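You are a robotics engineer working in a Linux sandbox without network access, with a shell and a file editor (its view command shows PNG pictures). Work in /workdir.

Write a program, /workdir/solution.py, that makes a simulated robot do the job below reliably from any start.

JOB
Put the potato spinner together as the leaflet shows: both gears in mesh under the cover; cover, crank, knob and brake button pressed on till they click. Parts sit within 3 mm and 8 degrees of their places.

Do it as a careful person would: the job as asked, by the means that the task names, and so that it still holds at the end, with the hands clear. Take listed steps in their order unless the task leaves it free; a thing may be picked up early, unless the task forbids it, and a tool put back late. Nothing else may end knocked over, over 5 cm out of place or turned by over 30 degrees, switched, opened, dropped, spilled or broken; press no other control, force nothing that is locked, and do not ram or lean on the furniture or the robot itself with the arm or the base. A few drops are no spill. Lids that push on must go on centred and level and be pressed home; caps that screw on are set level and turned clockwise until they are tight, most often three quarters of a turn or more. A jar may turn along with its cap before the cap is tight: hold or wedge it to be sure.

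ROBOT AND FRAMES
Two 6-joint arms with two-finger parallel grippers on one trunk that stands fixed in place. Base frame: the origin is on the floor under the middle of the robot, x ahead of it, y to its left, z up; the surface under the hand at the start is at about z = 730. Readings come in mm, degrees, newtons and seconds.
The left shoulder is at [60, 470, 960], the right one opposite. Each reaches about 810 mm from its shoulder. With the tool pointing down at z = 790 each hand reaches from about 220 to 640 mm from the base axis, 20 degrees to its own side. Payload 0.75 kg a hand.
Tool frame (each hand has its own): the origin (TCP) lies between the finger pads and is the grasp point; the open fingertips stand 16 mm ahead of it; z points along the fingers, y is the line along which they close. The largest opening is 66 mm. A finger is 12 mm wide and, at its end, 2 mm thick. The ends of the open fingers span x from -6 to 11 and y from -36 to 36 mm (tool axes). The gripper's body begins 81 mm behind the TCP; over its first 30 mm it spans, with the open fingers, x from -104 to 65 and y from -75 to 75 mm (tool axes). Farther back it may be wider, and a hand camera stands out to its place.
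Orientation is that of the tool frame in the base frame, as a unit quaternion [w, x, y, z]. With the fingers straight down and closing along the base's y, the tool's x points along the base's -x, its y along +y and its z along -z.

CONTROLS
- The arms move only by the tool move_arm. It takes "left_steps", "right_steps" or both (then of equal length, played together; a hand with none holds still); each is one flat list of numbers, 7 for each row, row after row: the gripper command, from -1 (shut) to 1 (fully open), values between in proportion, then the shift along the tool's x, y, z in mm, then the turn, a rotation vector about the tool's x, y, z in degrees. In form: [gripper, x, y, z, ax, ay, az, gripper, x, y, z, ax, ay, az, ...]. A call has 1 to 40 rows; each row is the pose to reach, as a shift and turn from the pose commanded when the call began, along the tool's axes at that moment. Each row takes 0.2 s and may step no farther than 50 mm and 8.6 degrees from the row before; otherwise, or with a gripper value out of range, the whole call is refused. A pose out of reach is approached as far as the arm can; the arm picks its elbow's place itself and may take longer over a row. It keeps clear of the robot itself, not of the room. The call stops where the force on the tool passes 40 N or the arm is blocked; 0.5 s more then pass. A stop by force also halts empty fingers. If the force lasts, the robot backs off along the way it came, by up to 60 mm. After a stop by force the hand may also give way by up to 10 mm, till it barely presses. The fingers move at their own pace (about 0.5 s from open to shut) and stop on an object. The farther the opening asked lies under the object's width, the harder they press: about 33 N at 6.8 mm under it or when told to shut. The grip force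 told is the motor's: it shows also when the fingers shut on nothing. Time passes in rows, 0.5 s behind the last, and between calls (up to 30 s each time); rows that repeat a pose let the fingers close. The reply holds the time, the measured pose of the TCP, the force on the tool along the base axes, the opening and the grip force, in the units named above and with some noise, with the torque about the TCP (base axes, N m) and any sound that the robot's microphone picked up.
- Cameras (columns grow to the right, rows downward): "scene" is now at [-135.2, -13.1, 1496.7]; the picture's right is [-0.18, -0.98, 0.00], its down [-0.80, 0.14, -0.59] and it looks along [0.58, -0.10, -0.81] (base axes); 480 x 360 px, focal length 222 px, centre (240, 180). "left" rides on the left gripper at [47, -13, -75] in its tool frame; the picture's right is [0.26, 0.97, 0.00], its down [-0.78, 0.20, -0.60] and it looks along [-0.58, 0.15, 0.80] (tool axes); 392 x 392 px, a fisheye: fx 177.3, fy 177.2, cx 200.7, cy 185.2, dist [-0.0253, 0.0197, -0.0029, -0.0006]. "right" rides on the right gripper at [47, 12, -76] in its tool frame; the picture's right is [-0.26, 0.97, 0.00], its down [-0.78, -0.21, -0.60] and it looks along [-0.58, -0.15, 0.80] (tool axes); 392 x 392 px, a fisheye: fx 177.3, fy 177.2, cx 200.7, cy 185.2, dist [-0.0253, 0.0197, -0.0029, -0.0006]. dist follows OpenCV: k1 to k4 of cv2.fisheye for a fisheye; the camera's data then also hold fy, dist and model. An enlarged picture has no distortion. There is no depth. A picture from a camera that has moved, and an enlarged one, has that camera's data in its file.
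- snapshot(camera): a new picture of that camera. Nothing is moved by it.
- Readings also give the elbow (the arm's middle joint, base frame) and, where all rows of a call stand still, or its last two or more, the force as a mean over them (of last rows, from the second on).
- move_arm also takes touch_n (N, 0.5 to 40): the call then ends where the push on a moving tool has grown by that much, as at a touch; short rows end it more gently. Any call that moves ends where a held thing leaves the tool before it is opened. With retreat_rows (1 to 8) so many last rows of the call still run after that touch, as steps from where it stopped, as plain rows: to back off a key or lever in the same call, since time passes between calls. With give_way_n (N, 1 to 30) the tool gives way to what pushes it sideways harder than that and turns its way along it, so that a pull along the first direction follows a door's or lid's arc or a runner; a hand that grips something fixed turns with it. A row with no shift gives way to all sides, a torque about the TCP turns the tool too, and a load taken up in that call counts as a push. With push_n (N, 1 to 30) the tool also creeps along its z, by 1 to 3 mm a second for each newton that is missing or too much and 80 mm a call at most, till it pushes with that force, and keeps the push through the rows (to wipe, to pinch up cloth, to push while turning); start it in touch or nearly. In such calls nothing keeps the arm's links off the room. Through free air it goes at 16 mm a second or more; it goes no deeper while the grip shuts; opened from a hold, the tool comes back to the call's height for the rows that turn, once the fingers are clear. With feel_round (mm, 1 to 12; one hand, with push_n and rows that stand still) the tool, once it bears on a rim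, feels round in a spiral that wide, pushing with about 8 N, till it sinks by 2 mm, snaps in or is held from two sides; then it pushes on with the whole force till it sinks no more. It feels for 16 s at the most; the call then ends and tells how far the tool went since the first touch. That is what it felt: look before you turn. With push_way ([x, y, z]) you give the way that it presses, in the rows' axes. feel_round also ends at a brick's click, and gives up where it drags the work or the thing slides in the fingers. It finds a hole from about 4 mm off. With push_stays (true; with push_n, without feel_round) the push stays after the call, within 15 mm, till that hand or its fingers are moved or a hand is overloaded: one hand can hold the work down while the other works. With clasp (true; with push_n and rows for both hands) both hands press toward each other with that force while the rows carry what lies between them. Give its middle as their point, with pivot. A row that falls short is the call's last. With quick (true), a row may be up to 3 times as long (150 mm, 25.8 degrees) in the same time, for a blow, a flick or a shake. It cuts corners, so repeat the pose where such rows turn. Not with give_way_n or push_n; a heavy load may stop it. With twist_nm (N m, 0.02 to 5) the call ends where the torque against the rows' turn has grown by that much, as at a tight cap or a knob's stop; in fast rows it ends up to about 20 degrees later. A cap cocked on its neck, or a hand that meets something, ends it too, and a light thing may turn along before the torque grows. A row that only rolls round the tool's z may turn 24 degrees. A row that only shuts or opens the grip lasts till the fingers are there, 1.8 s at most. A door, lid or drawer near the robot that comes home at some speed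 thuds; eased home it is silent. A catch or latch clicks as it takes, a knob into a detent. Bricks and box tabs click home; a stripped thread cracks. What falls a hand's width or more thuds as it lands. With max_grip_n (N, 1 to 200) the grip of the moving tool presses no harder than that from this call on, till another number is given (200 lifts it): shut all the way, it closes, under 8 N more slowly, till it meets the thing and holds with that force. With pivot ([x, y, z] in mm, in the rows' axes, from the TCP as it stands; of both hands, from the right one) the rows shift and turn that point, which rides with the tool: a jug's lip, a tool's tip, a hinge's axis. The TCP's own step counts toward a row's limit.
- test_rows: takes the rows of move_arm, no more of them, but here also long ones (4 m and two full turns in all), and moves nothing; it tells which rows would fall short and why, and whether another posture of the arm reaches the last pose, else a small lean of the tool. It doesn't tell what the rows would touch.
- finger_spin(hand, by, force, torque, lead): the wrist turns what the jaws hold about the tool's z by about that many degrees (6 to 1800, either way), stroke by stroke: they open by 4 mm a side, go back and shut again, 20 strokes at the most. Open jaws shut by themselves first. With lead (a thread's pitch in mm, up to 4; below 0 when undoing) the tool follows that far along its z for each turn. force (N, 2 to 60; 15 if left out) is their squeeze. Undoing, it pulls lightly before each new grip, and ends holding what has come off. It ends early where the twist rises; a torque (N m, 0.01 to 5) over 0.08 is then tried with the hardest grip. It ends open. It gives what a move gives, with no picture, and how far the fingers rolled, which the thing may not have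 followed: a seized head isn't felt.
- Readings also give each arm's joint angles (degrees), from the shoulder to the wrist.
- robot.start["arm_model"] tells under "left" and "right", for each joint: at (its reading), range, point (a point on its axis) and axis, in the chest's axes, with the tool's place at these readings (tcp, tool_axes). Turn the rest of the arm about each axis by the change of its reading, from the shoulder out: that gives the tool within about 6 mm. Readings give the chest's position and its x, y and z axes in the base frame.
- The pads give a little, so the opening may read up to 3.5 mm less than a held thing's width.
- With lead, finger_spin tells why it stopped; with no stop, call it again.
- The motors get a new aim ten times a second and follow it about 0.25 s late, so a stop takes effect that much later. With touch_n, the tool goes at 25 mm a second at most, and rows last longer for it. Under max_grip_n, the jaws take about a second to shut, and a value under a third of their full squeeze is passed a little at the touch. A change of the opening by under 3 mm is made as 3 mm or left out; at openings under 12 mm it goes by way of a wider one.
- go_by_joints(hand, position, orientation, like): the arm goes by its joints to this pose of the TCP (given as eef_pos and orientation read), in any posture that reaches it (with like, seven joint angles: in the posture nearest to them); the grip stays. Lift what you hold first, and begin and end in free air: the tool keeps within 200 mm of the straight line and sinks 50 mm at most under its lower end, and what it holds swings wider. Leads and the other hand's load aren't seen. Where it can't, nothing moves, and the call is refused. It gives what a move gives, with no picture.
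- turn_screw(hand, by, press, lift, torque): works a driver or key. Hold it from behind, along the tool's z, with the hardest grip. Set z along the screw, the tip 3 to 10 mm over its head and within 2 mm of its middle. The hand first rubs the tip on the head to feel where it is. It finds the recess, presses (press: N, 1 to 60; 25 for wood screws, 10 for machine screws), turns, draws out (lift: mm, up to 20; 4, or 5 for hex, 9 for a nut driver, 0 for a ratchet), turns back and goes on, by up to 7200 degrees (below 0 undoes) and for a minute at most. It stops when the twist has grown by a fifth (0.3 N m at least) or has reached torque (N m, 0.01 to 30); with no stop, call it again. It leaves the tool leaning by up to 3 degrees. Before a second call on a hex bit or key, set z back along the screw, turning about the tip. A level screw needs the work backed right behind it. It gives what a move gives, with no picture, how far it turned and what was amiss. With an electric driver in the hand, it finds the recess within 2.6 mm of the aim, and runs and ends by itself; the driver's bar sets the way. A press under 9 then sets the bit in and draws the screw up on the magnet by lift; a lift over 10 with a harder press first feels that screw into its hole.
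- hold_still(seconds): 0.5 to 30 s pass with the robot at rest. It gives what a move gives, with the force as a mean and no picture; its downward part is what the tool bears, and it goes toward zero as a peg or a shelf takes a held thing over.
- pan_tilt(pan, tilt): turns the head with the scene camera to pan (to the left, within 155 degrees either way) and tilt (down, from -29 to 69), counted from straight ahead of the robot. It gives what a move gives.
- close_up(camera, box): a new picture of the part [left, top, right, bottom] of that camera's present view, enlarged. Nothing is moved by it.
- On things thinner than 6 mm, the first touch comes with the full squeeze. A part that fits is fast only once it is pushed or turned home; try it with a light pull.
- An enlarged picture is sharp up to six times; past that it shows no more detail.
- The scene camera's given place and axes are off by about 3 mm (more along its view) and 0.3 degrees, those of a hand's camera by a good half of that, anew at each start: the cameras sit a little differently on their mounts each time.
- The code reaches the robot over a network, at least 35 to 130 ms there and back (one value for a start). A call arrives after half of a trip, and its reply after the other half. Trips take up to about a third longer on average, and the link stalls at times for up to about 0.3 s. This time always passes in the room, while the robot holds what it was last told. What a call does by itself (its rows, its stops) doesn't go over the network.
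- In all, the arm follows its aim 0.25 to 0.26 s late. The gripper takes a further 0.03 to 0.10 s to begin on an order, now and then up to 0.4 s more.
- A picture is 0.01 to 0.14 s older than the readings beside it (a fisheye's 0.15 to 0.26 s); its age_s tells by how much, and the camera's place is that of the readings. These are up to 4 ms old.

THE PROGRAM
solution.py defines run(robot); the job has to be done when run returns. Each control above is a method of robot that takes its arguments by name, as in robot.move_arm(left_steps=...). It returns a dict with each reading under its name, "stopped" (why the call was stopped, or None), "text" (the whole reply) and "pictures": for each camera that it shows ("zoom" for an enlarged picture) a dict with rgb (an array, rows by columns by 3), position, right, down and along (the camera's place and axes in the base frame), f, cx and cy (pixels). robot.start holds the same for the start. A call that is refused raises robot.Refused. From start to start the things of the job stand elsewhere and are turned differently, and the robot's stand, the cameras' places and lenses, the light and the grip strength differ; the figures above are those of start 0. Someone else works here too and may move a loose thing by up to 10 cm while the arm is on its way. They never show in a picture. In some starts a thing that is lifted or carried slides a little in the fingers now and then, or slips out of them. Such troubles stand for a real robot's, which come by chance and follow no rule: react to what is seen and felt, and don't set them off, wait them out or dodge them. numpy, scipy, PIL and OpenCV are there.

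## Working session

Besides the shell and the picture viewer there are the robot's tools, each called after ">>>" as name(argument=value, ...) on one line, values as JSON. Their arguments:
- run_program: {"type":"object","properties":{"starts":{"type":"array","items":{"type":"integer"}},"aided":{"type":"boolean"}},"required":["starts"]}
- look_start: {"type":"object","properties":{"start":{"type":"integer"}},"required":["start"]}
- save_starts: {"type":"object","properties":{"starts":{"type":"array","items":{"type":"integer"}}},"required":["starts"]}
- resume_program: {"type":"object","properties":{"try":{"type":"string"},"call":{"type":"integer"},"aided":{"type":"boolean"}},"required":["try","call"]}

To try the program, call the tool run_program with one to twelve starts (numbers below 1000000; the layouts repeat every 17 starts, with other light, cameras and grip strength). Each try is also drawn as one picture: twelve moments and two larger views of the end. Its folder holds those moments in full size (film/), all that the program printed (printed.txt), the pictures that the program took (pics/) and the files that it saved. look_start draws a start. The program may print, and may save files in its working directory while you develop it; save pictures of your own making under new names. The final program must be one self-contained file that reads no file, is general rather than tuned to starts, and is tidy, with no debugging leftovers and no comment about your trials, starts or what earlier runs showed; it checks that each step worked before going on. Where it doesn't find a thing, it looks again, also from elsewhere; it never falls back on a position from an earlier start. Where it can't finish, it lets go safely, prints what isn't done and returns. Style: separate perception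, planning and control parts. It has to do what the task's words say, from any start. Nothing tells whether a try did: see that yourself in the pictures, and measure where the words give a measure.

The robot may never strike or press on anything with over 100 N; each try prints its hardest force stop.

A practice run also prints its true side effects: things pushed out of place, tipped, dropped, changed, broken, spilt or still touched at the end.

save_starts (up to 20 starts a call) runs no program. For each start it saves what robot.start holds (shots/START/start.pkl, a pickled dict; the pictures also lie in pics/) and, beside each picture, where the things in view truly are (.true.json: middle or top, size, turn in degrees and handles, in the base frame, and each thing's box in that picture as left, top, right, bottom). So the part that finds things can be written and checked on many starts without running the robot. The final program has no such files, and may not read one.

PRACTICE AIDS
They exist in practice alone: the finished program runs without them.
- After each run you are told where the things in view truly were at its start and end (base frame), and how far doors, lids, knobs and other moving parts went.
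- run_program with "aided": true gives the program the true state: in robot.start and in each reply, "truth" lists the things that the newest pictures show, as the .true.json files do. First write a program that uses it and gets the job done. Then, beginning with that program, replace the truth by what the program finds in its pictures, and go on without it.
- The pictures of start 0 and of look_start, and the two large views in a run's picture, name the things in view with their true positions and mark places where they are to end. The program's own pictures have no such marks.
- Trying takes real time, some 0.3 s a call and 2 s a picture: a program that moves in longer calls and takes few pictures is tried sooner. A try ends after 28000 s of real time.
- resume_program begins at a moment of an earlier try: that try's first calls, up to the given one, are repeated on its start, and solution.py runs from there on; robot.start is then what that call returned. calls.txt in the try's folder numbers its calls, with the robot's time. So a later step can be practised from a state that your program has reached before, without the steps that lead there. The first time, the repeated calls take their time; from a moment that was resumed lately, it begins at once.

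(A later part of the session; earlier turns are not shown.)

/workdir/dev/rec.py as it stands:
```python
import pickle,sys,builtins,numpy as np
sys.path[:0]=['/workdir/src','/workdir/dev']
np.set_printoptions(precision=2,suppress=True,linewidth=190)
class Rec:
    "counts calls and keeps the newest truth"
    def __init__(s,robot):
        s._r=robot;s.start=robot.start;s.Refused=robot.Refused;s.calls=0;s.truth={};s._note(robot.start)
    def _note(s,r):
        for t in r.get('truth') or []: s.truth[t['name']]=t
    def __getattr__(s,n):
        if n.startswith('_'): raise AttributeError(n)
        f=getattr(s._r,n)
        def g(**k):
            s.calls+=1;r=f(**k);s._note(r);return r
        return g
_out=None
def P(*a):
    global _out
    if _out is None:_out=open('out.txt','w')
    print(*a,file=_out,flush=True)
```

```bash
cd /workdir; cat src/h_arm.py; cat src/d_parts.py
```

```text
import re
from e_linkage import *
from f_space import *
import hooks as dev  # dev
# ============================================================================
# Control: one arm
# ============================================================================

WAIST_PLAY = 0.2  # degrees by which the aim leads before the waist turns
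GAIN, BAND = 0.5, 0.5  # the share of a small miss that one step takes back, and the turn that is let pass
FRICTION = 2200.0  # N mm at the shoulder
SEATED = 6.0  # a part that is less than this above its seat has engaged
STIFFNESS = np.array([0.75, 3.5, 3.5, 0.18, 0.65, 0.18])  # N m for each degree by which a joint trails


class Setback(Exception):
    """A step did not work out, and has to be begun again."""


class Arm:
    """Moves one arm. Its joints read a little off (`offsets`) and stick, so that they trail their aim (`lag`)."""

    def __init__(self, robot, side, sounds):
        self.robot, self.side, self.sounds = robot, side, sounds
        self.linkage = Linkage(robot.start, side)
        self.offsets, self.lag, self.opening = np.zeros(6), np.zeros(6), WIDEST
        self.tip = shift(*FINGERTIP)
        self.read(robot.start)

    def read(self, reply):
        w, x, y, z = reply[self.side + "_orientation"]
        self.reading = pose(reply[self.side + "_eef_pos"], Rotation.from_quat([x, y, z, w]).as_matrix())
        self.joints = self.linkage.joints(self.reading)
        self.force = np.array(reply.get(self.side + "_mean force", reply[self.side + "_contact_force"]))
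        self.gap = reply[self.side + "_finger_gap"]
        self.sounds += re.findall("snap|pop", str(reply.get("heard")))
        self.reply = reply  # dev

    @property
    def tool(self):
        return self.linkage.tool(self.joints + self.offsets)

    @property
    def bearing(self):
        """The upward force on the tool, beyond what the joints' friction can feign."""
        return self.force[2] - FRICTION / length((self.reading[:3, 3] - self.linkage.shoulder)[:2])

    def send(self, changes, rests=1):
        """One call, whose rows change the joints' aim by so much. Tells whether it ran to its end."""
        before, aim = self.joints, self.joints + self.lag
        steps = inverse(self.linkage.tool(aim)) @ self.linkage.tool(aim + np.array([*changes, *[changes[-1]] * rests]))
        rows = [[2 * self.opening / WIDEST - 1, *step[:3, 3], *rotation_vector(step)] for step in steps]
        try:
            reply = self.robot.move_arm(**{self.side + "_steps": [float(value) for value in np.ravel(rows)]})
        except self.robot.Refused as refusal:
            raise Setback("a move was refused: %s" % refusal)
        self.read(reply)
        self.lag = np.zeros(6) if reply["stopped"] else self.lag + changes[-1] + before - self.joints
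        dev.moved(self)  # dev
        return not reply["stopped"]

    def grip(self, opening):
        self.opening = float(np.clip(opening, 0, WIDEST))
        self.send([np.zeros(6)], rests=3)

    def follow(self, path):
        """Moves smoothly through a list of true joint angles."""
        path = np.array([self.joints, *(np.array(path) - self.offsets)])
        dense = np.concatenate([np.linspace(a, b, 12, endpoint=False) for a, b in zip(path, path[1:])] + [path[-1:]])
        tools = self.linkage.tool(dense)
        steps = np.array([difference(b, a) for a, b in zip(tools, tools[1:])])
        effort = np.max([np.linalg.norm(steps[:, :3], axis=1) / 28, np.linalg.norm(steps[:, 3:], axis=1) / 5,
                         np.abs(np.diff(dense, axis=0)).max(axis=1) / 7], axis=0)
        spent = np.r_[0, np.cumsum(effort + 1e-9)]
        count = int(np.ceil(spent[-1])) + 1
        share = np.linspace(0, 1, count + 1)[1:]
        share -= 0.5 * np.sin(2 * np.pi * share) / (2 * np.pi)
        rows = np.column_stack([np.interp(share * spent[-1], spent, column) for column in dense.T])
        origin = path[0]
        for first in range(0, count, 20):
            chunk = rows[first:first + 20]
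            if not self.send(chunk - origin, rests=int(first + 20 >= count)):
                return False
            origin = chunk[-1]
        self.lag = np.clip(self.lag, -2.5, 2.5)
        return True

    def miss(self, tool):
        """How far the working point is from where it would be with the tool at a pose, and the turn that is left."""
        return difference(tool @ self.tip, self.tool @ self.tip)

    def correct(self, tool, drop=0.0):
        """One small step: part of the way to the vertical line through a pose, and `drop` mm down."""
        miss, aim = self.miss(tool), self.joints + self.lag
        aside = miss[:2] * (GAIN if length(miss[:2]) < 2 else 0.8)
        turned = miss[3:] * np.clip(1 - BAND / (length(miss[3:]) + 1e-9), 0, 0.8)
        moved = nudged(self.linkage.tool(aim) @ self.tip, np.r_[aside, -drop, turned]) @ inverse(self.tip)
        change = self.linkage.joints(moved) - aim
        self.lag[0] = np.clip(self.lag[0], -WAIST_PLAY, WAIST_PLAY)
        if abs(change[0]) > 0.02:
            change[0] += np.sign(change[0]) * WAIST_PLAY - self.lag[0]
        count = int(np.ceil(max(np.abs(change).max() / 2, abs(drop) / 8, 1)))
        return self.send([change * (row + 1) / count for row in range(count)])

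    def lower(self, tool, tolerance=0.8):
        """Comes down the vertical line to a pose. Tells whether it got there without meeting anything."""
        for attempt in range(40):
            miss = self.miss(tool)
            height = -miss[2]
            aside = length(miss[:2]) + max(0.0, length(miss[3:]) - 0.8) - attempt / 30 + min(height, 0) / 2
            if height < 0.8 and aside < tolerance:
                break
            drop = min(height, max(2.5, height / 2.5)) if aside < tolerance + height / 5 else 0.0
            if not self.correct(tool, max(drop, 0)) or self.bearing > 7:
                return False
        return True

    def touch_down(self, tool, force, gate=np.inf, steer=True):
        """Comes down toward a pose in small steps, till something bears the tool with this force or it is well past.
        It slows down `gate` mm above the pose as long as it is not well aimed, and gives way to what guides it."""
        for attempt in range(60):
            miss = self.miss(tool)
            dev.descending(self, miss)  # dev
            if miss[2] > 9 or attempt and self.bearing > force:
                break
            guided = not steer or attempt and self.bearing > 0.5
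            if guided:
                tool = shift(*-miss[:2]) @ tool
            waiting = not guided and 0 < -miss[2] - gate < 4.5 and length(miss[:2]) > 0.7 + attempt / 40
            if not self.correct(tool, 0.7 if waiting else 2.5):
                break

    def stir(self, radius, angle):
        """Takes the working point round and back, and rocks it about the vertical, with the push that it has."""
        aim, rows = self.joints + self.lag, []
        for share in np.linspace(0, np.pi, 17)[1:]:
            aside = radius * min(1.0, 2.5 * np.sin(share)) * np.array([np.cos(3 * share), np.sin(3 * share)])
            step = np.r_[aside, 0, 0, 0, angle * np.sin(2 * share)]
            rows.append(self.linkage.joints(nudged(self.linkage.tool(aim) @ self.tip, step) @ inverse(self.tip)) - aim)
        self.send(rows)

    def work_in(self, tool, entry, angle):
        """Lowers the load to a pose, `entry` mm above which it engages. Where it catches, it is stirred."""
        self.touch_down(tool, 4.0, gate=entry)
        for radius in (2.0, 3.0, 4.0):
            height = -self.miss(tool)[2]
            if height < SEATED:
                break
            self.stir(radius, angle * radius)
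            miss = self.miss(tool)
            dev.note('   stirred', miss.round(1), self.force.round(0))  # dev
            if -miss[2] < height - 1.5:
                tool = nudged(tool @ self.tip, -miss * [1, 1, 0, 0, 0, 1]) @ inverse(self.tip)
            if self.bearing < 4:
                self.touch_down(tool, 4.0)

    def rise(self, height):
        """Goes straight up. The shoulder sticks the longest, so its aim leads until it gives."""
        start, joints = self.tool, self.joints
        for lead in (0.9, 0.4, 0.4, 0.4, 0.4, 0.4, 0.4, 0.4):
            if self.joints[1] < joints[1] - 0.1:
                break
            self.send([np.array([0, -lead, 0, 0, 0, 0])], rests=0)
        done = 0.0
        while done < height:
            step = min(5 + done, height - done)
            self.correct(within_reach(self.linkage, raised(start, done)), -step)
            done += step

    def ease(self):
        """Takes the push off what the tool touches, by aiming at where it is."""
        self.send([-self.lag])

    def lean(self, force):
        """Changes the aim so that the working point presses with this much more force, a vector in N."""
        points = (self.linkage.tool(self.joints + np.r_[np.zeros((1, 6)), np.eye(6) / 100]) @ self.tip)[:, :3, 3]
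        change = np.degrees(points[1:] - points[0]) / 10 @ force / STIFFNESS
        count = int(np.ceil(np.abs(change).max() / 1.5))
        return self.send([change * (row + 1) / count for row in range(count)], rests=2)
from b_shapes import *
# ============================================================================
# The kit: its parts, how they can be held and where each one belongs
# ============================================================================

TABLE = 730.0
PLATFORM_EDGE, PLATFORM_TOP = 182.0, 835.0  # the robot's own stand
PLATFORM_BLOCK = Shape(prism(oblong(300, 600), TABLE, PLATFORM_TOP)), shift(PLATFORM_EDGE - 300)
WIDEST = 66.0
DOWN = turn(y=180)
FINGERTIP = np.array([1.5, 0.0, 16.0])
TILTS, WIDE_TILTS, UPENDING = range(-40, 41, 10), range(-100, 101, 10), (-140, -130, 130, 140)


def finger_shape(gap, margin=0.0):
    """Both fingers in the tool's frame."""
    def ring(half_width, thickness, x, setback, z, side):
        return oblong(half_width + margin, thickness / 2 + margin) + [x, side * (gap / 2 + setback + thickness / 2)], z
    middle, tip = FINGERTIP[0], FINGERTIP[2] + margin
    return Shape(*[loft(ring(24, 22, 0, 4, -75, side), ring(28, 22, 0, 4, -48, side),
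                        ring(6, 1.5, middle, 0, tip, side), ring(-margin, -2 * margin, middle, 0, tip, side))
                   for side in (1, -1)])


class Grip:
    """The fingers close across `width` mm round the z axis of `frame`, with their lowest corner at its origin.
    A makeshift grip serves only to move the part about on the table."""

    def __init__(self, frame, width, azimuths, tilts=TILTS, cost=0.0, makeshift=False):
        self.width, self.opening = width, min(WIDEST, width + 14)
        self.cost, self.makeshift = cost + makeshift, makeshift
        self.holds = np.array([frame @ self._hold(azimuth, tilt) for azimuth in azimuths for tilt in tilts])

    @staticmethod
    def _hold(azimuth, tilt):
        rise = 5 * abs(np.cos(np.radians(tilt))) + 6 * abs(np.sin(np.radians(tilt)))
        return shift(z=rise) @ turn(z=azimuth) @ turn(y=-tilt) @ DOWN @ shift(*(5 * UP - FINGERTIP))


class Part:
    """`period` is the turn after which it fits again (0: any turn). `rests` are its poses on the table, the usual one
    first. Teeth and spokes look the same after each `pitch` degrees, so that only the `key`, a square, tells how it
    is turned. A grip may `squeeze` it to that share of its width."""

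    def __init__(self, name, shape, period, grips, colour=None, rests=(np.eye(4),), hull=None, key=None, pitch=None,
                 squeeze=None):
        self.name, self.shape, self.period, self.grips, self.colour = name, shape, period, grips, colour
        self.rests, self.hull, self.key, self.pitch = rests, hull or shape, key, pitch
        self.held = [shape, Shape(*[rings * [1, squeeze, 1] for rings in shape.lofts])] if squeeze else [shape]
        self.skin = self.hull.skin(max(4.0, self.hull.radius / 10))
        self.twins = np.array([turn(z=angle) for angle in np.arange(0, 360, period or 15)])
        self.ways = [(grip, hold) for grip in grips for hold in grip.holds]
        self.radius = np.linalg.norm(apply(self.stands(rests[0])[0], self.hull.points)[:, :2], axis=1).max()

    def looks_round(self, frame):
        return not self.period and abs(frame[2, 2]) > 0.5

    def stands(self, rest):
        """The poses, each turned another way, in which the part rests like this with its middle over the origin."""
        centred = shift(*-apply(rest, self.hull.middle)[:2]) @ rest
        period = (self.period or 1) if abs(rest[2, 2]) > 0.5 else 360
        return [turn(z=angle) @ centred for angle in range(0, period, 15)]

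    def resting(self, frame):
        """The nearest pose in which the part rests on the table."""
        rests = [shift(z=TABLE) @ rest @ twin for rest in self.rests for twin in self.twins]
        return settled(frame, min(rests, key=lambda rest: length(rest[2, :3] - frame[2, :3])))

    def twin(self, frame, like):
        """Of the poses in which the part fits as it does in `frame`, the one turned most like another."""
        relative = frame[:3, :3].T @ like[:3, :3]
        angle = np.degrees(np.arctan2(relative[1, 0] - relative[0, 1], relative[0, 0] + relative[1, 1]))
        return frame @ turn(z=angle - wrap(angle, self.period) if self.period else angle)


def square_post(half_width, bottom, top, chamfer):
    side = oblong(1, 1)
    return loft((side * half_width, bottom), (side * half_width, top - 2), (side * (half_width - chamfer), top),
                (side * 0, top))


def pin(radius, bottom, top, at):
    return lathe((radius, bottom), (radius, top - 1.2), (radius - 1.3, top), (0, top), at=at, sides=24)


GEAR_SPAN, CRANK_SPAN, SOCKET, HANDLE = 45.8, 46.0, (-12.05, -62.1), (-56.1, 0)
BOWL_RIM = (92.0, 94.0)

SPINDLE = Shape(lathe((11.5, 2.3), (11.5, 77.6), (6.1, 77.6), (6.1, 89.5), (0, 89.5)),
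                square_post(4.1, 89.5, 104, 1.25))
BASKET_WALL = lathe((68.4, 0), (70.4, 0), (80, 70), (76.5, 70), (68.4, 0), sides=48)
BASKET_FLOOR = [*(lathe((r + 2.5, 2.3), (r - 2.5, 2.3)) for r in 23.2 + 9.9 * np.arange(5)),
                *(apply(turn(z=angle), loft((oblong(66, 2.1), 2.3), (oblong(0, 0), 2.3)))
                  for angle in range(0, 180, 30))]
BOWL_FLOOR = [lathe((76.2, 2.5), (64.4, 2.5), sides=64),
              lathe((15.2, 5), (15.2, 11), (4, 11), (4, 18), (1.3, 21.2), (0, 21.2))]
COVER_OUTLINE, COVER_HEIGHT = pear_outline(38.5, 23.6, GEAR_SPAN), 24.0
CRANK_SECTION = rounded(5.4, 7.8, 1.2)
GEAR_POST = [lathe((9.9, 9.8), (9.9, 21), (0, 21)), square_post(6, 21, 34, 1.4)]
LARGE_TEETH = gear_outline(24, [(27.1, 1.9), (30, 1.65), (32, 0.63)], 7.5)
SMALL_TEETH, TOOTH_GAPS = gear_outline(12, [(12.05, 1.81), (15, 1.59), (17, 0.6)]), (15, 45, 75)

BOWL = Part(
    "bowl", Shape(*BOWL_FLOOR, lathe(BOWL_RIM, (90, 94), sides=64)), period=0,
    grips=[Grip(shift(0, 88.6, 72) @ turn(x=-6), 3, (0, 180))],
    hull=Shape(*BOWL_FLOOR, lathe((80, 0), (82, 0), BOWL_RIM, (90, 94), (80, 0), sides=48)))
BASKET = Part(
    "basket", Shape(BASKET_WALL, *SPINDLE.lofts, *BASKET_FLOOR), period=90,
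    grips=[Grip(shift(z=56), 23, range(0, 90, 15))],
    hull=Shape(BASKET_WALL, *SPINDLE.lofts, lathe((0, 0), (69, 0), (69, 2.3), (0, 2.3))),
    key=Shape(SPINDLE.lofts[1]), pitch=30)
LID = Part(
    "lid", Shape(lathe((6.5, -2.1), (95, -2.1), (95, 0), (11.8, 0), (11.8, 3), (6.5, 3), (6.5, -2.1), sides=64),
                 lathe((86, -13), (88, -13), (88, -2.1), sides=64),
                 lathe((11.9, 0), (11.9, 3.3), (0, 3.3), at=(GEAR_SPAN, 0)), pin(3.95, 3.3, 22.2, (GEAR_SPAN, 0)),
                 lathe((12.8, 0), (12.8, 9.6), (9.6, 9.6), (9.6, 0.1), (0, 0.1), at=SOCKET),
                 prism(oblong(5.4, 24.6), 0, 24.5, at=HANDLE)), period=360,
    grips=[Grip(shift(*HANDLE, 4), 11, (90, 270)), Grip(shift(*HANDLE, 5), 49, (0, 180), cost=2.5),
           Grip(shift(*SOCKET, 1), 25.5, range(0, 360, 30), cost=5)],
    rests=[shift(z=13)])
SMALL_GEAR = Part(
    "small gear", Shape(prism(SMALL_TEETH, 0, 9.7),
                        loft((circle(9.93), 9.7), (circle(9.93), 16), (square(4.29), 16), (square(4.29), 9.7))),
    period=90,
    grips=[Grip(shift(z=1), 33, TOOTH_GAPS), Grip(shift(z=0.5), 33, TOOTH_GAPS, (-50, 50), makeshift=True),
           Grip(shift(z=-2), 33, TOOTH_GAPS, (-90, 90, -180, *UPENDING), makeshift=True)],
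    colour="yellow", key=Shape(loft((oblong(4.29, 4.29), 16), (oblong(4.29, 4.29), 2))), pitch=30,
    rests=[np.eye(4), shift(z=16) @ DOWN, *(shift(z=16.55) @ turn(y=-90) @ turn(z=gap) for gap in TOOTH_GAPS)])
LARGE_GEAR = Part(
    "large gear", Shape(prism(LARGE_TEETH, 0, 9.8), *GEAR_POST), period=90,
    grips=[Grip(shift(z=11.5), 20, range(0, 90, 15))],
    colour="orange", key=Shape(GEAR_POST[1]), pitch=15)
COVER = Part(
    "cover", Shape(loft((COVER_OUTLINE, 0), (COVER_OUTLINE, COVER_HEIGHT), (unit(COVER_OUTLINE) * 10.8, COVER_HEIGHT),
                        (unit(COVER_OUTLINE) * 10.8, COVER_HEIGHT - 2))), period=360,
    grips=[Grip(shift(-43, 0, 5), 53.5, (0, 180)), Grip(shift(24.6, 0, 17), 28, (90, 270), makeshift=True)],
    colour="teal", squeeze=0.955)
CRANK = Part(
    "crank", Shape(lathe((0, 0), (13, 0), (13, 15), (12.05, 16), (0, 16)),
                   apply(shift(z=6.2) @ turn(y=90),
                         loft((CRANK_SECTION, 8), (CRANK_SECTION, 40), (CRANK_SECTION * 0.85, CRANK_SPAN))),
                   lathe((0, 0), (8.9, 0), (8.9, 12), (0, 12), at=(CRANK_SPAN, 0)), pin(4, 12, 28.1, (CRANK_SPAN, 0))),
    period=360,
    grips=[Grip(shift(z=3), 26, (-15, 0, 15, 165, 180, 195)),
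           Grip(shift(CRANK_SPAN, 0, 16), 8, range(0, 360, 30), makeshift=True),
           Grip(shift(CRANK_SPAN, 0, 15), 8, (90, 270), (-60, -50, 50, 60), makeshift=True),
           *(Grip(shift(z=8) @ turn(x=roll) @ shift(z=-8), 16, (0, 180), makeshift=True) for roll in (90, -90))],
    colour="black", rests=[np.eye(4), *(shift(z=13) @ turn(y=5) @ turn(x=roll) for roll in (90, -90))])
KNOB = Part(
    "knob", Shape(lathe((4.5, 12), (4.5, 1.05), (5.6, 0), (10.96, 0), (10.96, 17.3), (13.5, 23.8), (13.5, 30),
                        (10, 34), (0, 34))), period=0,
    grips=[Grip(shift(z=19.5), 27, (0,), WIDE_TILTS), Grip(shift(z=15.5), 27, (0,), UPENDING, makeshift=True),
           Grip(shift(z=17) @ turn(y=84) @ shift(z=-6), 34, (90, 270), makeshift=True)],
    colour="teal", rests=[shift(z=12.7) @ turn(y=-84) @ shift(z=-17), np.eye(4), shift(z=34) @ DOWN])
BUTTON = Part(
    "brake button", Shape(lathe((0, 0), (9, 0), (9, 11), (12, 11), (12, 22), (9, 24), (0, 24))), period=0,
    grips=[Grip(shift(z=11), 24, (0,), WIDE_TILTS), Grip(shift(z=6), 24, (0,), UPENDING, makeshift=True)],
    colour="red", rests=[np.eye(4), shift(z=12) @ turn(y=-90), shift(z=24) @ DOWN])
STRADDLE = Grip(shift(z=22), 27, (-20, 0, 20, 160, 180, 200))  # round the knob, across the crank
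PARTS = [BOWL, BASKET, LID, SMALL_GEAR, LARGE_GEAR, COVER, CRANK, KNOB, BUTTON]


class Step:
    """A part goes onto its base at `seat`, and engages `entry` mm above that. It clicks when it is pressed at `spot`;
    `slant` leans that press along the base's -x, so that a long lever pries nothing off."""

    def __init__(self, part, base, seat, entry, spot=None, slant=0.0):
        self.part, self.base, self.seat, self.entry, self.spot, self.slant = part, base, seat, entry, spot, slant


LEAFLET = [Step(BASKET, BOWL, shift(z=11), 10),
           Step(LID, BASKET, shift(z=88), 21),
           Step(SMALL_GEAR, BASKET, shift(z=91), 13),
           Step(LARGE_GEAR, LID, shift(GEAR_SPAN, 0, 3.2), 18.8),
           Step(COVER, LID, shift(GEAR_SPAN, 0, 0), 15.5, spot=(-25, 0, COVER_HEIGHT)),
           Step(CRANK, LARGE_GEAR, shift(z=22), 12, spot=(0, 0, 16)),
           Step(KNOB, CRANK, shift(CRANK_SPAN, 0, 12), 16, spot=(2.5, 0, 34), slant=0.4),
           Step(BUTTON, LID, shift(*SOCKET, 0), 9.6, spot=(0, 0, 24))]
```

```bash
cd /workdir; cat src/g_sight.py; cat dev/t53.py; cat dev/two.sh; cat dev/ed.py
```

```text
from c_fit import *
from d_parts import *
from scipy.optimize import least_squares
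import hooks as dev  # dev
# ============================================================================
# Perception: cameras, and finding the parts in their pictures
# ============================================================================


def best_of(fits):
    return max(fits, key=lambda fit: fit.score)


def slid(view, shape, frame, pixels, level):
    """The pose moved by so many pixels, on its level or else at its distance."""
    middle = apply(frame, shape.middle)
    target = view.project(middle) + pixels
    moved = view.on_level(target, middle[2]) if level else view.eye + view.rays(target) * length(middle - view.eye)
    return shift(*(moved - middle)) @ frame


def search(view, shape, guesses, radius, prior, others=(), level=True, tries=4):
    """The best fit of a shape within `radius` mm of some guessed poses."""
    scale = view.scale_at(apply(guesses[0], shape.middle))
    factor = min(1.0, (26 + shape.radius / 3) / (shape.radius * scale))
    coarse = view.shrunk(factor)
    ranked = sorted(((*slide(coarse, shape, guess, radius * scale * factor + 1, others), guess) for guess in guesses),
                    key=lambda entry: -entry[0])
    fits = []
    for _, pixels, guess in ranked[:tries]:
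        guess = slid(coarse, shape, guess, pixels, level)
        rough = Fit(coarse, shape, guess, prior, others, reach=4).frame
        fits.append(Fit(view, shape, rough, prior, others, reach=max(4.0, 1.5 / factor), expected=guess))
    return best_of(fits)


def polished(fit, shape, guess, prior, others):
    """A weak fit may have caught on a shadow or on the wrong edge, so it is begun again from poses near it."""
    if fit.score > 0.62:
        return fit
    reach = np.clip(2 * fit.view.scale_at(guess[:3, 3]), 10, 16)
    starts = [guess, *(shift(*offset) @ fit.frame for offset in circle(3, 6))]
    return best_of([fit, *(Fit(fit.view, shape, start, prior, others, reach) for start in starts)])


def search_in_grip(view, shape, tool, frame, prior, others):
    """The best fit of a shape that may have slid and turned between the fingers."""
    scale = view.scale_at(apply(frame, shape.middle))
    factor = min(1.0, (26 + shape.radius / 3) / (shape.radius * scale))
    coarse, tip = view.shrunk(factor), tool @ shift(*FINGERTIP)
    slides = np.linspace(-14, 14, 2 * int(6 * scale * factor) + 5)
    guesses = np.array([tip @ shift(x, 0, z) @ turn(y=angle) @ inverse(tip) @ frame
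                        for angle in range(-24, 25, 4) for x in slides for z in slides])
    merits, fits = rate(coarse, shape, frame, guesses, others), []
    for _ in range(4):
        guess = guesses[merits.argmax()]
        apart = np.abs(guesses - guess)[:, :3]
        merits[np.linalg.norm(apart[..., 3], axis=1) + 30 * apart[..., :3].max(axis=(1, 2)) < 5] = -1
        rough = Fit(coarse, shape, guess, prior, others, reach=4).frame
        fits.append(Fit(view, shape, rough, prior, others, reach=max(4.0, 1.5 / factor)))
    return best_of(fits)


def keyed(view, part, frame, others):
    """Of the poses in which the part's teeth or spokes lie as they do in `frame`, the one that its key bears out."""
    if part.key is None:
        return frame
    frames = [frame @ turn(z=wrap(angle, part.period)) for angle in range(0, part.period, part.pitch)]
    scores = []
    for other in frames:
        contour = Contour(view, part.key, other, [*others, (part.shape, other)], spacing=1.5)
        if len(contour.points) < 12:
            return frame
        contour.find_edges(3)
        scores.append(contour.match(other, max(0.7, 0.2 * view.scale_at(frame[:3, 3])))[1].mean())
    dev.note('      key', np.round(scores, 2))  # dev
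    scores[0] += 0.03
    return frames[int(np.argmax(scores))]


class Camera:
    """`doubt` is about how many degrees it is off. Other things of a part's colour score less than `proof` in it."""

    doubt, proof = 0.6, 0.7

    def __init__(self, robot, name):
        self.robot, self.name = robot, name
        self.lens = View(robot.start["pictures"][name])

    def view(self, picture):
        view = View(picture)
        view.blockers = [PLATFORM_BLOCK]
        return view

    def aimed(self):
        return self.lens

    def snapshot(self):
        self.lens = self.view(self.robot.snapshot(camera=self.name)["pictures"][self.name])
        return self.lens

    def close_up(self, points, margin):
        """A picture of these points and of `margin` mm round them, as much enlarged as they allow."""
        lens = self.aimed()
        local = apply(inverse(lens.frame), points)
        depth = np.maximum(local[:, 2:], 1.0)
        low, high = ((local[:, :2] - margin) / depth).min(axis=0), ((local[:, :2] + margin) / depth).max(axis=0)
        share = max(np.max((high - low) * lens.focal / lens.size), 1 / 6)
        box = lens.box_for((low + high) / 2 + np.outer([-0.5, 0.5], lens.size / lens.focal * share))
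        if share > 0.8 or np.any(box[1] - box[0] < 12):
            return self.snapshot()
        return self.view(self.robot.close_up(camera=self.name, box=box.ravel().tolist())["pictures"]["zoom"])


class HandCamera(Camera):
    """Also learns, from things that it sees standing on the table, how far its arm's joints and its mount are off."""

    proof = 0.63
    SPREAD = np.array([1.5, 1.0, 1.0, 2.5, 2.0, 2.0, 1.5, 1.5, 1.5, 0.2, 0.2, 0.2])
    UNEXPLAINED = np.diag(np.square([0.8, 0.8, 0.8, 0.25, 0.25, 0.25]))

    def __init__(self, robot, arm):
        super().__init__(robot, arm.side)
        self.arm, self.given = arm, inverse(arm.reading) @ self.lens.frame
        self.errors, self.anchors, self.sightings = np.zeros(12), [], []

    def mounted(self, errors):
        return nudged(self.given, errors[6:])

    @property
    def frame(self):
        return self.arm.tool @ self.mounted(self.errors)

    @property
    def doubt(self):
        return 0.6 + 3.0 / (1 + len(self.sightings)) ** 2

    def view(self, picture):
        view = View(picture, self.frame @ inverse(self.arm.reading @ self.given) @ camera_frame(picture))
        view.blockers = [(finger_shape(self.arm.gap, 2.0), self.arm.tool)]
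        return view

    def aimed(self):
        self.lens.frame = self.frame
        return self.lens

    def learn(self, fit, anchor, spread):
        """Takes in the fit of a thing that stands within `spread` mm of the pose `anchor`.
        Returns the correction that this makes to what the camera sees from here."""
        known = [index for index, (other, _) in enumerate(self.anchors) if other is anchor]
        if not known:
            self.anchors.append((anchor, spread))
        before = self.frame
        weight = np.linalg.cholesky(np.linalg.inv(np.linalg.inv(fit.information) + self.UNEXPLAINED)).T
        index = known[0] if known else len(self.anchors) - 1
        self.sightings.append((index, self.arm.joints, inverse(before) @ fit.frame, weight))
        start = np.r_[self.errors, np.zeros(3 * len(self.anchors))]
        self.errors = least_squares(self._misfit, start, x_scale=1.0, max_nfev=12).x[:12]
        self.arm.offsets = self.errors[:6]
        return self.frame @ inverse(before)

    def _misfit(self, unknowns):
        errors, moves = unknowns[:12], unknowns[12:].reshape(-1, 3)
        index, joints, seen, weights = map(np.array, zip(*self.sightings))
        found = self.arm.linkage.tool(joints + errors[:6]) @ self.mounted(errors) @ seen
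        anchors, spreads = map(np.array, zip(*self.anchors))
        expected = Rotation.from_rotvec(np.radians(moves[index, 2:] * UP)).as_matrix() @ anchors[index, :3, :3]
        turned = np.degrees(Rotation.from_matrix(found[:, :3, :3] @ np.swapaxes(expected, 1, 2)).as_rotvec())
        shifted = found[:, :3, 3] - anchors[index, :3, 3] - moves[index] * [1, 1, 0]
        miss = np.einsum("nij,nj->ni", weights, np.c_[shifted, turned])
        miss /= (1 + np.sum(miss ** 2, axis=1, keepdims=True) / 60) ** 0.25
        return np.r_[miss.ravel(), errors / self.SPREAD, (moves[:, :2] / spreads[:, None]).ravel(), moves[:, 2] / 90]
from t52 import *
from k_job import *
import hooks,pickle,d_parts,sys
class U(pickle.Unpickler):
    def persistent_load(s,k): return None if k=='robot' else {p.name:p for p in d_parts.PARTS}[k]
    def find_class(s,m,n):
        import k_job
        if m=='whole':return getattr(k_job,n)
        return super().find_class(m,n)
ds=sorted(glob.glob('/workdir/runs/047_start*')+glob.glob('/workdir/runs/037_start*'))[int(sys.argv[1])::2]
for d in ds:
    s=int(d.split('start')[1])
    if s%17 not in FL:continue
    o=''
    for f in sorted(glob.glob(d+'/ck*.pkl'),key=lambda f:int(f.split('/ck')[1][:-4])):
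        job=U(open(f,'rb')).load();b=job.bench
        if len(b.built)==9 or b.built[-1] in(COVER,CRANK,KNOB) and b.built[-1] not in job.clicked:continue
        step=LEAFLET[len(b.built)-1];part=step.part
        if part not in b.places or b.places[part][1,3]>-100:continue
        old=b.table.unknown.copy();r=[]
        for k in range(2):
            if k:b.table.unknown=cv2.dilate(np.maximum(old,TABLE+np.minimum((old-TABLE)*2,70)),disc(12))
            m=next_move(job.linkages,part,b.places[part],b.seat(step),b.relief(part))
            r.append((hooks.cost,min(dist(m.source@m.hold,s),dist(m.goal@m.hold,s)),angle_between((m.source@m.hold)[:3,2],-UP),m.final) if m else (99,0,0,0))
        if abs(r[0][0]-r[1][0])>0.05 or r[0][1]<20:print(d[14:],part.name,*['| c%.1f d%.0f t%.0f %d'%x for x in r],flush=True)
cd /workdir/dev; export OMP_NUM_THREADS=1; python $1 0 > /tmp/a.txt 2>&1 & python $1 1 > /tmp/b.txt 2>&1; wait; cat /tmp/a.txt /tmp/b.txt
def edit(path,*pairs):
    path='/workdir/'+path;s=open(path).read()
    for a,b in pairs:
        assert s.count(a)==1,(path,a,s.count(a))
        s=s.replace(a,b)
    open(path,'w').write(s)
def between(path,a,b,new):
    path='/workdir/'+path;s=open(path).read();i=s.index(a);j=s.index(b,i) if b else len(s)
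    open(path,'w').write(s[:i]+new+s[j:])
```

```bash
cd /workdir; cat src/i_plan.py; cat src/g_survey.py; cat src/header.txt; diff <(sed -n '/def click/,/def press/p' dev/final_042.py) <(sed -n '/def click/,/def press/p' src/k_job.py)
```

```text
from f_space import *
import hooks as dev  # dev
# ============================================================================
# Planning: which hand takes which part, how, and where it goes
# ============================================================================

HOVER = 60.0  # the height from which a hand comes straight down
REGRIP = 2.5  # the trouble of setting a part down and taking it anew


class Move:
    """An arm takes a part at `source` by `hold` and sets it down at `goal`, a stop on the way unless `final`."""

    def __init__(self, side, source, grip, hold, goal, final):
        self.side, self.source, self.grip, self.hold, self.goal, self.final = side, source, grip, hold, goal, final


def hold_costs(linkages, relief, part, frames):
    """For each pose of the part, arm and way to hold it: the least trouble, and the twin pose that has it."""
    twins = np.asarray(frames)[:, None, None] @ part.twins[:, None]
    costs = np.stack([np.concatenate([trouble(linkage, relief, twins @ grip.holds, grip.opening, HOVER) + grip.cost
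                                      for grip in part.grips], axis=-1) for linkage in linkages.values()], axis=1)
    return costs.min(axis=2), costs.argmin(axis=2)


def next_move(linkages, part, frame, goal, relief, whim=0.0, later=None):
    """The first move on the easiest way to a goal, with up to two regrips. `whim` widens the choice and adds chance.
    With `later`, the relief that is to come, the part is only set aside for now, where it will be easy to take."""
    taking, twins = hold_costs(linkages, relief, part, [frame])
    taking += whim * np.random.default_rng().random(taking.shape)
    ending, end_twins = hold_costs(linkages, later or relief, part, [goal])
    ending[..., [grip.makeshift for grip, _ in part.ways]] = np.inf
    ahead = np.minimum(ending[0], 30) if later else ending[0]
    if later:
        ending[:] = np.inf
    direct = np.min(taking + ending) <= REGRIP + whim
    stops = [] if direct else free_stops(linkages, later or relief, part, frame, 9 + int(8 * whim))
    if stops:
        stopping, stop_twins = hold_costs(linkages, later or relief, part, stops)
        for _ in range(2):
            by_stop = stopping + REGRIP + np.min(stopping + ahead, axis=(1, 2), keepdims=True)
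            ahead = np.minimum(ahead, by_stop.min(axis=0))
        ending, end_twins = np.r_[ending, by_stop], np.r_[end_twins, stop_twins]
    total = taking + ending
    end, arm, way = np.unravel_index(total.argmin(), total.shape)
    dev.cost = total.min()  # dev
    if np.isinf(total.min()):
        return None
    return Move(list(linkages)[arm], frame @ part.twins[twins[0, arm, way]], *part.ways[way],
                [goal, *stops][end] @ part.twins[end_twins[end, arm, way]], bool(later) or end == 0)


def poke(linkage, relief, point):
    """The easiest pose in which the shut fingers press on a point, the corner that touches it, and the trouble."""
    turns = [(azimuth, tilt) for azimuth in range(0, 360, 15) for tilt in TILTS]
    corners = [shift(*FINGERTIP) @ shift(5 * np.sign(tilt)) for _, tilt in turns]
    tools = np.array([shift(*point) @ turn(z=azimuth) @ turn(y=-tilt) @ DOWN @ inverse(corner)
                      for (azimuth, tilt), corner in zip(turns, corners)])
    cost = trouble(linkage, relief, raised(tools, 2), 0, HOVER) + (linkage.joints(tools)[:, 5] / 120) ** 2
    return tools[cost.argmin()], corners[cost.argmin()], cost.min()


def free_stops(linkages, relief, part, frame, count):
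    """Poses, no less upright than `frame`, in which the part can be set down at some points of free table."""
    points = np.mgrid[250:640:15, -450:450:15].reshape(2, -1).T.astype(float)
    room, inset = relief.room(points), relief.inset(points)
    reach = np.array([np.linalg.norm(points - linkage.shoulder[:2], axis=1) for linkage in linkages.values()])
    merit = np.minimum(np.minimum(room, inset - 15) - part.radius, 50) - np.maximum(reach.max(axis=0) - 600, 0) / 8
    merit[(room < part.radius + 12) | (inset < min(part.radius + 25, 80))] = -np.inf
    stops, stands = [], [stand for rest in part.rests if rest[2, 2] > frame[2, 2] - 0.5 for stand in part.stands(rest)]
    while count and np.isfinite(merit.max()):
        point, count = points[merit.argmax()], count - 1
        merit[np.linalg.norm(points - point, axis=1) < 70] = -np.inf
        stops += [shift(*point, TABLE) @ stand for stand in stands]
    return stops


def vantage(linkage, relief, point, distance, roll=0.0, tilt=0.0):
    """A pose from which the hand's camera sees a point, as near to that roll and tilt as is easy."""
    turns = [(azimuth, lean) for azimuth in range(0, 360, 15) for lean in range(0, 51, 10)]
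    tools = np.array([shift(*point) @ turn(z=azimuth) @ turn(y=-lean) @ DOWN @ shift(-10, 0, -distance)
                      for azimuth, lean in turns])
    cost = trouble(linkage, relief, tools, WIDEST, 0)
    cost += ((linkage.joints(tools)[:, 5] - roll) / 30) ** 2 + ((np.array(turns)[:, 1] - tilt) / 15) ** 2
    cost[relief.clearance(relief.doubtful, tools, FINGERTIP[None]) < 15] = np.inf
    return tools[cost.argmin()] if np.isfinite(cost.min()) else None


def seats(bowl):
    """Where every part belongs when the bowl is at this pose."""
    frames = {BOWL: bowl}
    for step in LEAFLET:
        frames[step.part] = frames[step.base] @ step.seat
    return frames


def easiest_heading(linkages, places, site):
    """The direction in which the finished spinner should point, for all steps to be easy."""
    headings = np.arange(0, 360, 10.0)
    layouts = [seats(shift(*site) @ turn(z=angle)) for angle in headings]
    total = np.zeros(len(headings))
    for part in PARTS[1:]:
        if part in places:
            taking = hold_costs(linkages, None, part, [places[part]])[0]
            ending = hold_costs(linkages, None, part, [layout[part] for layout in layouts])[0]
            regrip = taking.min() + REGRIP * (5 if part is LID else 1.4)
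            total += np.minimum(np.min(np.minimum(taking, regrip) + ending, axis=(1, 2)), 50)
    return headings[np.argmin(total + 0.5 * (np.roll(total, 1) + np.roll(total, -1)))]


def gap_to(part, frame, points):
    """The free width between a part and a spinner that stands at these points."""
    skin = apply(frame, part.skin[::3])[:, :2]
    return np.linalg.norm(np.asarray(points)[..., None, :2] - skin, axis=-1).min(axis=-1) - LID.radius


def best_site(linkages, relief, places, fixed):
    """Where to build: within easy reach of both arms, and with few parts to be moved and none of the fixed ones."""
    points = np.r_[places[BOWL][None, :2, 3], np.mgrid[320:600:10, -160:160:10].reshape(2, -1).T]
    inset = relief.inset(points)
    cost = np.where(inset > 75, 1 + np.maximum(110 - inset, 0) / 15, np.inf)
    cost[0] = 0
    for linkage in linkages.values():
        cost += (np.maximum(np.linalg.norm(points - linkage.shoulder[:2], axis=1) - 575, 0) / 42) ** 2
    for part in PARTS[1:]:
        if part in places:
            gap = gap_to(part, places[part], points)
            if part in fixed:
                cost[1:] += np.where(gap[1:] < 18, np.inf, np.clip((35 - gap[1:]) / 20, 0, 1))
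            else:
                cost += 1.8 * np.clip((55 - gap) / 30, 0, 1)
    return np.r_[points[cost.argmin()], TABLE]


def in_the_way(linkages, table, part, frame, spinner):
    """Whether a part must go before the spinner, a list of parts with their poses, is built."""
    gap = gap_to(part, frame, spinner[0][1][:3, 3])
    if not 22 < gap < 110:
        return gap <= 22
    free, beside = (hold_costs(linkages, Relief(things, table), part, [frame])[0].min() for things in ([], spinner))
    return beside > free + (0.9 if part in (CRANK, KNOB) else REGRIP)
from g_sight import *
# ============================================================================
# Perception: finding parts whose places are not known
# ============================================================================

CELL = 3.0
GROUND = np.dstack(np.mgrid[195:740:CELL, -540:540:CELL])
SEARCH_ORDER = [LID, BASKET, BOWL, COVER, LARGE_GEAR, SMALL_GEAR, KNOB, BUTTON, CRANK]
HUES = {"red": (0, 12, 0.25), "orange": (25, 11, 0.5), "yellow": (52, 18, 0.18), "teal": (170, 16, 0.38)}


def colour_masks(view, colour):
    """Which pixels have a part's colour, and which ones show bare table: it is light, and never warm in colour."""
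    rgb = cv2.GaussianBlur(view.rgb, (0, 0), 0.7)
    hue, saturation, value = np.moveaxis(cv2.cvtColor(rgb.astype(np.float32) / 255, cv2.COLOR_RGB2HSV), -1, 0)
    span = 2 * int(38 * view.focal[0] / (view.eye[2] - TABLE)) + 1
    light = cv2.GaussianBlur(cv2.morphologyEx(value, cv2.MORPH_CLOSE, np.ones((span, span))), (0, 0), 2)
    marked = dark = value < 0.75 * light
    if colour != "black":
        centre, spread, least = HUES[colour]
        marked = (np.abs(wrap(hue - centre)) < spread) & (saturation > least) & (value > 0.08)
    bare = (rgb[..., 1:].mean(axis=2) >= rgb[..., 0]) & (value > 0.5 * np.median(light)) & ~dark & ~marked
    return np.dstack([marked, bare]).astype(np.float32)


def disc_sum(image, radius):
    size = 2 * int(round(radius / CELL)) + 1
    return cv2.filter2D(image, -1, cv2.getStructuringElement(cv2.MORPH_ELLIPSE, (size, size)).astype(np.float32))


def colour_merits(view, part, others, level):
    """For each cell of the ground, how much of the part's colour it has, less the clutter on the table round it."""
    points = np.dstack([GROUND, np.full(GROUND.shape[:2], level + 12)])
    pixels = view.project(points)
    seen = view.shows(pixels) & ~view.hidden(points.reshape(-1, 3), others).reshape(GROUND.shape[:2])
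    marked, bare = np.moveaxis(view.sample(colour_masks(view, part.colour), pixels), -1, 0)
    layers = np.dstack([marked * seen, (1 - bare) * seen * (level <= TABLE), np.ones_like(marked)])
    inner = disc_sum(layers, 0.55 * part.radius)
    ring = disc_sum(layers, part.radius + 22) - disc_sum(layers, part.radius + 10)
    return inner[..., 0] / inner[..., 2] * (1 - 2 * ring[..., 1] / ring[..., 2])


def bare_table(view, kit):
    """The points of the ground that have the colour of the table among the points of the kit."""
    points = np.dstack([GROUND, np.full(GROUND.shape[:2], TABLE)])
    pixels = view.project(points)
    rgb = view.sample(cv2.GaussianBlur(view.rgb, (0, 0), 0.8), pixels).astype(float) + 1
    tint, light = (rgb[..., 2] - rgb[..., 0]) / (rgb[..., 2] + rgb[..., 0]), rgb.mean(axis=2)
    among = np.all((GROUND > kit[:, :2].min(axis=0)) & (GROUND < kit[:, :2].max(axis=0)), axis=2)
    like = (np.abs(tint - np.median(tint[among])) < 0.045) & (light > 0.65 * np.median(light[among]))
    return GROUND[like & view.shows(pixels) & (GROUND[..., 0] < kit[:, 0].max())]


def outline_merits(view, part, level):
    """For each cell of the ground, how well the part's contour would lie on edges if it stood there."""
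    merits = np.zeros(GROUND.shape[:2])
    for strip in np.array_split(np.arange(GROUND.shape[1]), 6):
        guesses = np.tile(shift(z=level) @ part.rests[0], (len(GROUND), len(strip), 1, 1))
        guesses[..., :2, 3] += GROUND[:, strip]
        typical = guesses[len(GROUND) // 2, len(strip) // 2]
        merits[:, strip] = 2 * rate(view, part.shape, typical, guesses.reshape(-1, 4, 4)).reshape(len(GROUND), -1)
    return merits


def prospects(view, part, others, around=TABLE * UP, radius=np.inf):
    """The few points, on the level of a point and within a radius of it, where the part most likely shows."""
    level = around[2]
    merits = colour_merits(view, part, others, level) if part.colour else outline_merits(view, part, level)
    merits[np.linalg.norm(GROUND - around[:2], axis=2) > radius] = 0
    if not part.colour:
        for shape, frame in others:
            merits[np.linalg.norm(GROUND - apply(frame, shape.middle)[:2], axis=2) < shape.radius] = 0
    points = []
    while len(points) < 4 and merits.max() > 0.15:
        point = GROUND[np.unravel_index(merits.argmax(), merits.shape)]
        merits[np.linalg.norm(GROUND - point, axis=2) < part.radius + 10] = 0
        points.append(np.r_[point, level])
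    return points


def colour_share(fit, part, points, others, layer=0):
    """The share of the visible ones of these points that have the part's colour, or that of bare table (layer 1)."""
    pixels = fit.view.project(points[~fit.view.hidden(points, others)])
    if not len(pixels):
        return 0.0
    return fit.view.sample(colour_masks(fit.view, part.colour), pixels[None])[0, :, layer].mean()


def recognise(view, part, rest, point, others, doubt):
    """The best fit of the part when it rests like this near a point; it scores less where it is hidden, far off or of
    the wrong colour. Off the table, the part may be perched on something and lean."""
    perched = point[2] > TABLE
    guesses = [shift(*point) @ turn(z=angle) @ stand for stand in part.stands(rest) for angle in (0, 7.5)]
    if perched:
        leans = [np.r_[0, 0, height, lean, 0] for height in (2, 16) for lean in (np.zeros(2), *circle(14, 5))]
        guesses = [nudged(guess, lean) for guess in guesses[::1 if part.pitch else 2] for lean in leans]
        doubt += 6
    prior = leeway(8, 2 + doubt, doubt, 0.1 if part.looks_round(rest) else 8)
    fit = search(view, part.shape, guesses, 12 + part.radius / 4, prior, others, tries=12 if perched else 6)
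    fit.frame = keyed(view, part, fit.frame, others)
    fit.score *= min(1.0, 0.4 + 0.75 * fit.share, 0.4 + fit.count / 80)
    if part.colour:
        fit.score *= min(1.0, 0.4 + colour_share(fit, part, apply(fit.frame, part.skin), others))
    if part.colour and not perched:
        ring = apply(fit.frame, part.shape.middle) + np.c_[circle(part.radius + 12), np.zeros(32)]
        fit.score *= min(1.0, 0.4 + colour_share(fit, part, ring, others, layer=1))
    return fit


def find(camera, part, points, others):
    """The pose of the part if close-ups show it at one of these points, or None.
    The clear bowl has fainter edges than the rest, and a part that seems to have toppled needs better proof."""
    frame, score = None, camera.proof if part.colour else 0.5 if part.name == BOWL.name else 0.63
    for point in points:
        view = camera.close_up(apply(shift(*point) @ part.stands(part.rests[0])[0], part.shape.points), 35)
        fits = [recognise(view, part, rest, point, others, camera.doubt) for rest in part.rests]
        [dev.recognised(camera, part, view, fit, others) for fit in fits]  # dev
        for toppled in fits[1:]:
            toppled.score -= 0.03
        fit = max(fits, key=lambda fit: fit.evidence)
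        if fit.score > score:
            frame, score = fit.frame, fit.score
        if score > 0.72:
            break
    return frame
"""Puts the potato spinner together as its leaflet shows.

The head camera finds the parts, and models of their shapes are fitted to close-ups from the hands' cameras.
The bowl is set where both arms reach it; then each part is lowered onto its seat by sight and touch,
checked, and, where the leaflet says so, pressed till it clicks. At last the crank is turned to point outward.
After any setback the hands are freed, the table is looked over anew and the step is begun again.
"""
1,7c1,9
<     def click(self):
<         """Presses home what has not clicked yet, and again what is heard to come undone."""
<         steps = [step for step in LEAFLET if step.spot and step.part in self.bench.built]
<         for step in steps:
<             for most in (26, 33, 36):
<                 if step.part not in self.clicked and self.press(step, most):
<                     self.clicked.append(step.part)
---
>     def click(self, step):
>         """Presses a part home, and again what is heard to come undone. If it does not click, it has to be set anew."""
>         if step.part not in self.bench.built:
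>             self.fit(step)
>         if step.part not in self.clicked:
>             if not any(self.press(step, most) for most in (26, 33, 36)):
>                 self.bench.built.remove(step.part)
>                 raise Setback("the %s does not click" % step.part.name)
>             self.clicked.append(step.part)
10,11c12,13
<             for step in steps:
<                 if self.press(step, 26):
---
>             for earlier in LEAFLET:
>                 if earlier.spot and earlier.part in self.clicked and self.press(earlier, 26):
```

```bash
cd /workdir; ls runs | tail -14; ls runs/047_start157 | head -20; head -5 runs/047_start157/calls.txt; grep -n -i "snap\b\|heard" runs/047_start157/calls.txt | head; cat dev/hooks.py | head -150
```

```text
045_start155
046_start148
047_start156
047_start157
047_start158
047_start159
047_start161
047_start162
047_start163
047_start164
047_start165
047_start168
047_start171
047_start172
calls.txt
ck1586.pkl
ck234.pkl
ck324.pkl
ck427.pkl
ck504.pkl
ck605.pkl
ck713.pkl
ck817.pkl
film
film.png
out.txt
pics
printed.txt
solution.py
trace.pkl
v001.jpg
v002.jpg
v003.jpg
v004.jpg
1 4.6 s move_arm
2 6.1 s move_arm
3 8.3 s move_arm
4 8.4 s close_up
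5 9.1 s close_up
import sys,re,time,pickle,glob,numpy as np,cv2
from rec import P
verbose=False;cost=0;count=0;base=0;pictures=True;R=None;trace=[]
def call(): return R.calls+base if R else 0
def moved(arm):
    r=arm.reply;extra=[l for l in r['text'].split('\n') if not re.match(r'(time_s|left[_ ]|right[_ ]|chest|head pan|truth)',l)]
    trace.append((call(),arm.side,r['time_s'],arm.tool[:3,3],arm.joints,arm.force,arm.gap,arm.lag.copy()))
    if verbose: P('   ',call(),arm.side[0],arm.tool[:3,3].round(1),'F',arm.force.round(0),'gap',arm.gap,'lag',arm.lag.round(1),*extra)
    elif extra: P('   !',call(),arm.side[0],arm.tool[:3,3].round(0),'F',arm.force.round(0),*extra)
def note(*a): P(*a)
def descending(arm,miss): P('      .',call(),miss.round(1),'F',arm.force.round(0),'b %.0f'%arm.bearing)
def show(label,view,*items,hidden=()):
    global count
    if not pictures: return ''
    from dbg import draw,Image
    count+=1
    Image.fromarray(draw(view,list(items),1.3,label='%d %s'%(count,label),rot=view.eye[2]<1400,hidden=hidden)).save('v%03d.jpg'%count,quality=88)
    return 'v%d'%count
def located(hand,thing,frame,view,fit,others):
    from world import fmt,difference
    P(call(),hand.arm.side[0],'sight',thing.name,show(thing.name+' %.2f'%fit.score,view,(thing.shape,fit.frame),hidden=others),'score %.2f n %d share %.2f'%(fit.score,fit.count,fit.share),fmt(fit.frame),'d',difference(fit.frame,frame).round(1))
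def learnt(hand,found):
    from world import fmt
    P('      ->',fmt(found),'err',hand.camera.errors.round(1))
def held(hand,view,fit):
    from world import fmt,difference
    P(call(),hand.arm.side[0],'held',hand.load.name,show('held %.2f'%fit.score,view,(hand.load.shape,fit.frame)),'score %.2f n %d'%(fit.score,fit.count),fmt(fit.frame),'d',difference(fit.frame,hand.carried).round(1),'gap',hand.arm.gap)
def recognised(camera,part,view,fit,others):
    from world import fmt
    P(call(),camera.name,'recognise',part.name,show(part.name+' %.2f'%fit.score,view,(part.shape,fit.frame),hidden=others),'score %.2f n %d share %.2f'%(fit.score,fit.count,fit.share),fmt(fit.frame))
def overview(job,view): P(call(),'LOOK',show('overview',view),'t %.0f cpu %.0f'%(trace[-1][2] if trace else 0,time.process_time()))
def truths(parts):
    from world import NAMES
    return ' | '.join('%s %s y%d t%d z%d'%(p.name,[round(x) for x in t['centre'][:2]],t['yaw'],t['tilt'],t['foot_top_z'][0]) for n,p in NAMES.items() if p in parts for t in [R.truth.get(n)] if t)
_last={}
def surveyed(job):
    from world import NAMES,tpose,PARTS,length,fmt,wrap,twist
    b=job.bench
    for n,p in NAMES.items():
        t=R.truth.get(n)
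        if p in b.built[1:]:continue
        if p not in b.places:P('   MISSING',p.name,truths([p]))
        elif t:
            T=tpose(t);d=(b.places[p]-T)[:2,3]
            if length(d)>14 or t['tilt']>5 and p.name!='knob':P('   OFF',p.name,fmt(b.places[p]),'truth',truths([p]))
def planned(part,m):
    from world import fmt
    P('MOVE',part.name,*([m.side,'final' if m.final else 'stop','w%d'%m.grip.width,'%.1f'%cost,fmt(m.source@m.hold),'>',fmt(m.goal@m.hold)] if m else ['NONE']))
def reviewed(job,step,miss): P('   REVIEW',step.part.name,miss.round(1),truths(job.bench.built))
def setback(job,s):
    from world import PARTS
    P('SETBACK',call(),s,'||',truths(PARTS))
def checkpoint(job,step):
    import d_parts
    class K(pickle.Pickler):
        def persistent_id(s,o):
            if o is R: return 'robot'
            if isinstance(o,d_parts.Part): return o.name
    K(open('ck%d.pkl'%call(),'wb')).dump(job);P('== checkpoint',call(),step and step.part.name,[p.name for p in job.clicked])
def restore(folder,n):
    import d_parts
    global base
    base=n
    class U(pickle.Unpickler):
        def persistent_load(s,k): return R if k=='robot' else {p.name:p for p in d_parts.PARTS}[k]
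    return U(open('/workdir/runs/%s/ck%d.pkl'%(folder,n),'rb')).load()
def close(): pickle.dump(trace,open('trace.pkl','wb'));P('END',call(),'t %.0f cpu %.0f'%(trace[-1][2],time.process_time()),'MB',__import__('resource').getrusage(0).ru_maxrss//1024,truths(list(__import__('world').PARTS)))
```

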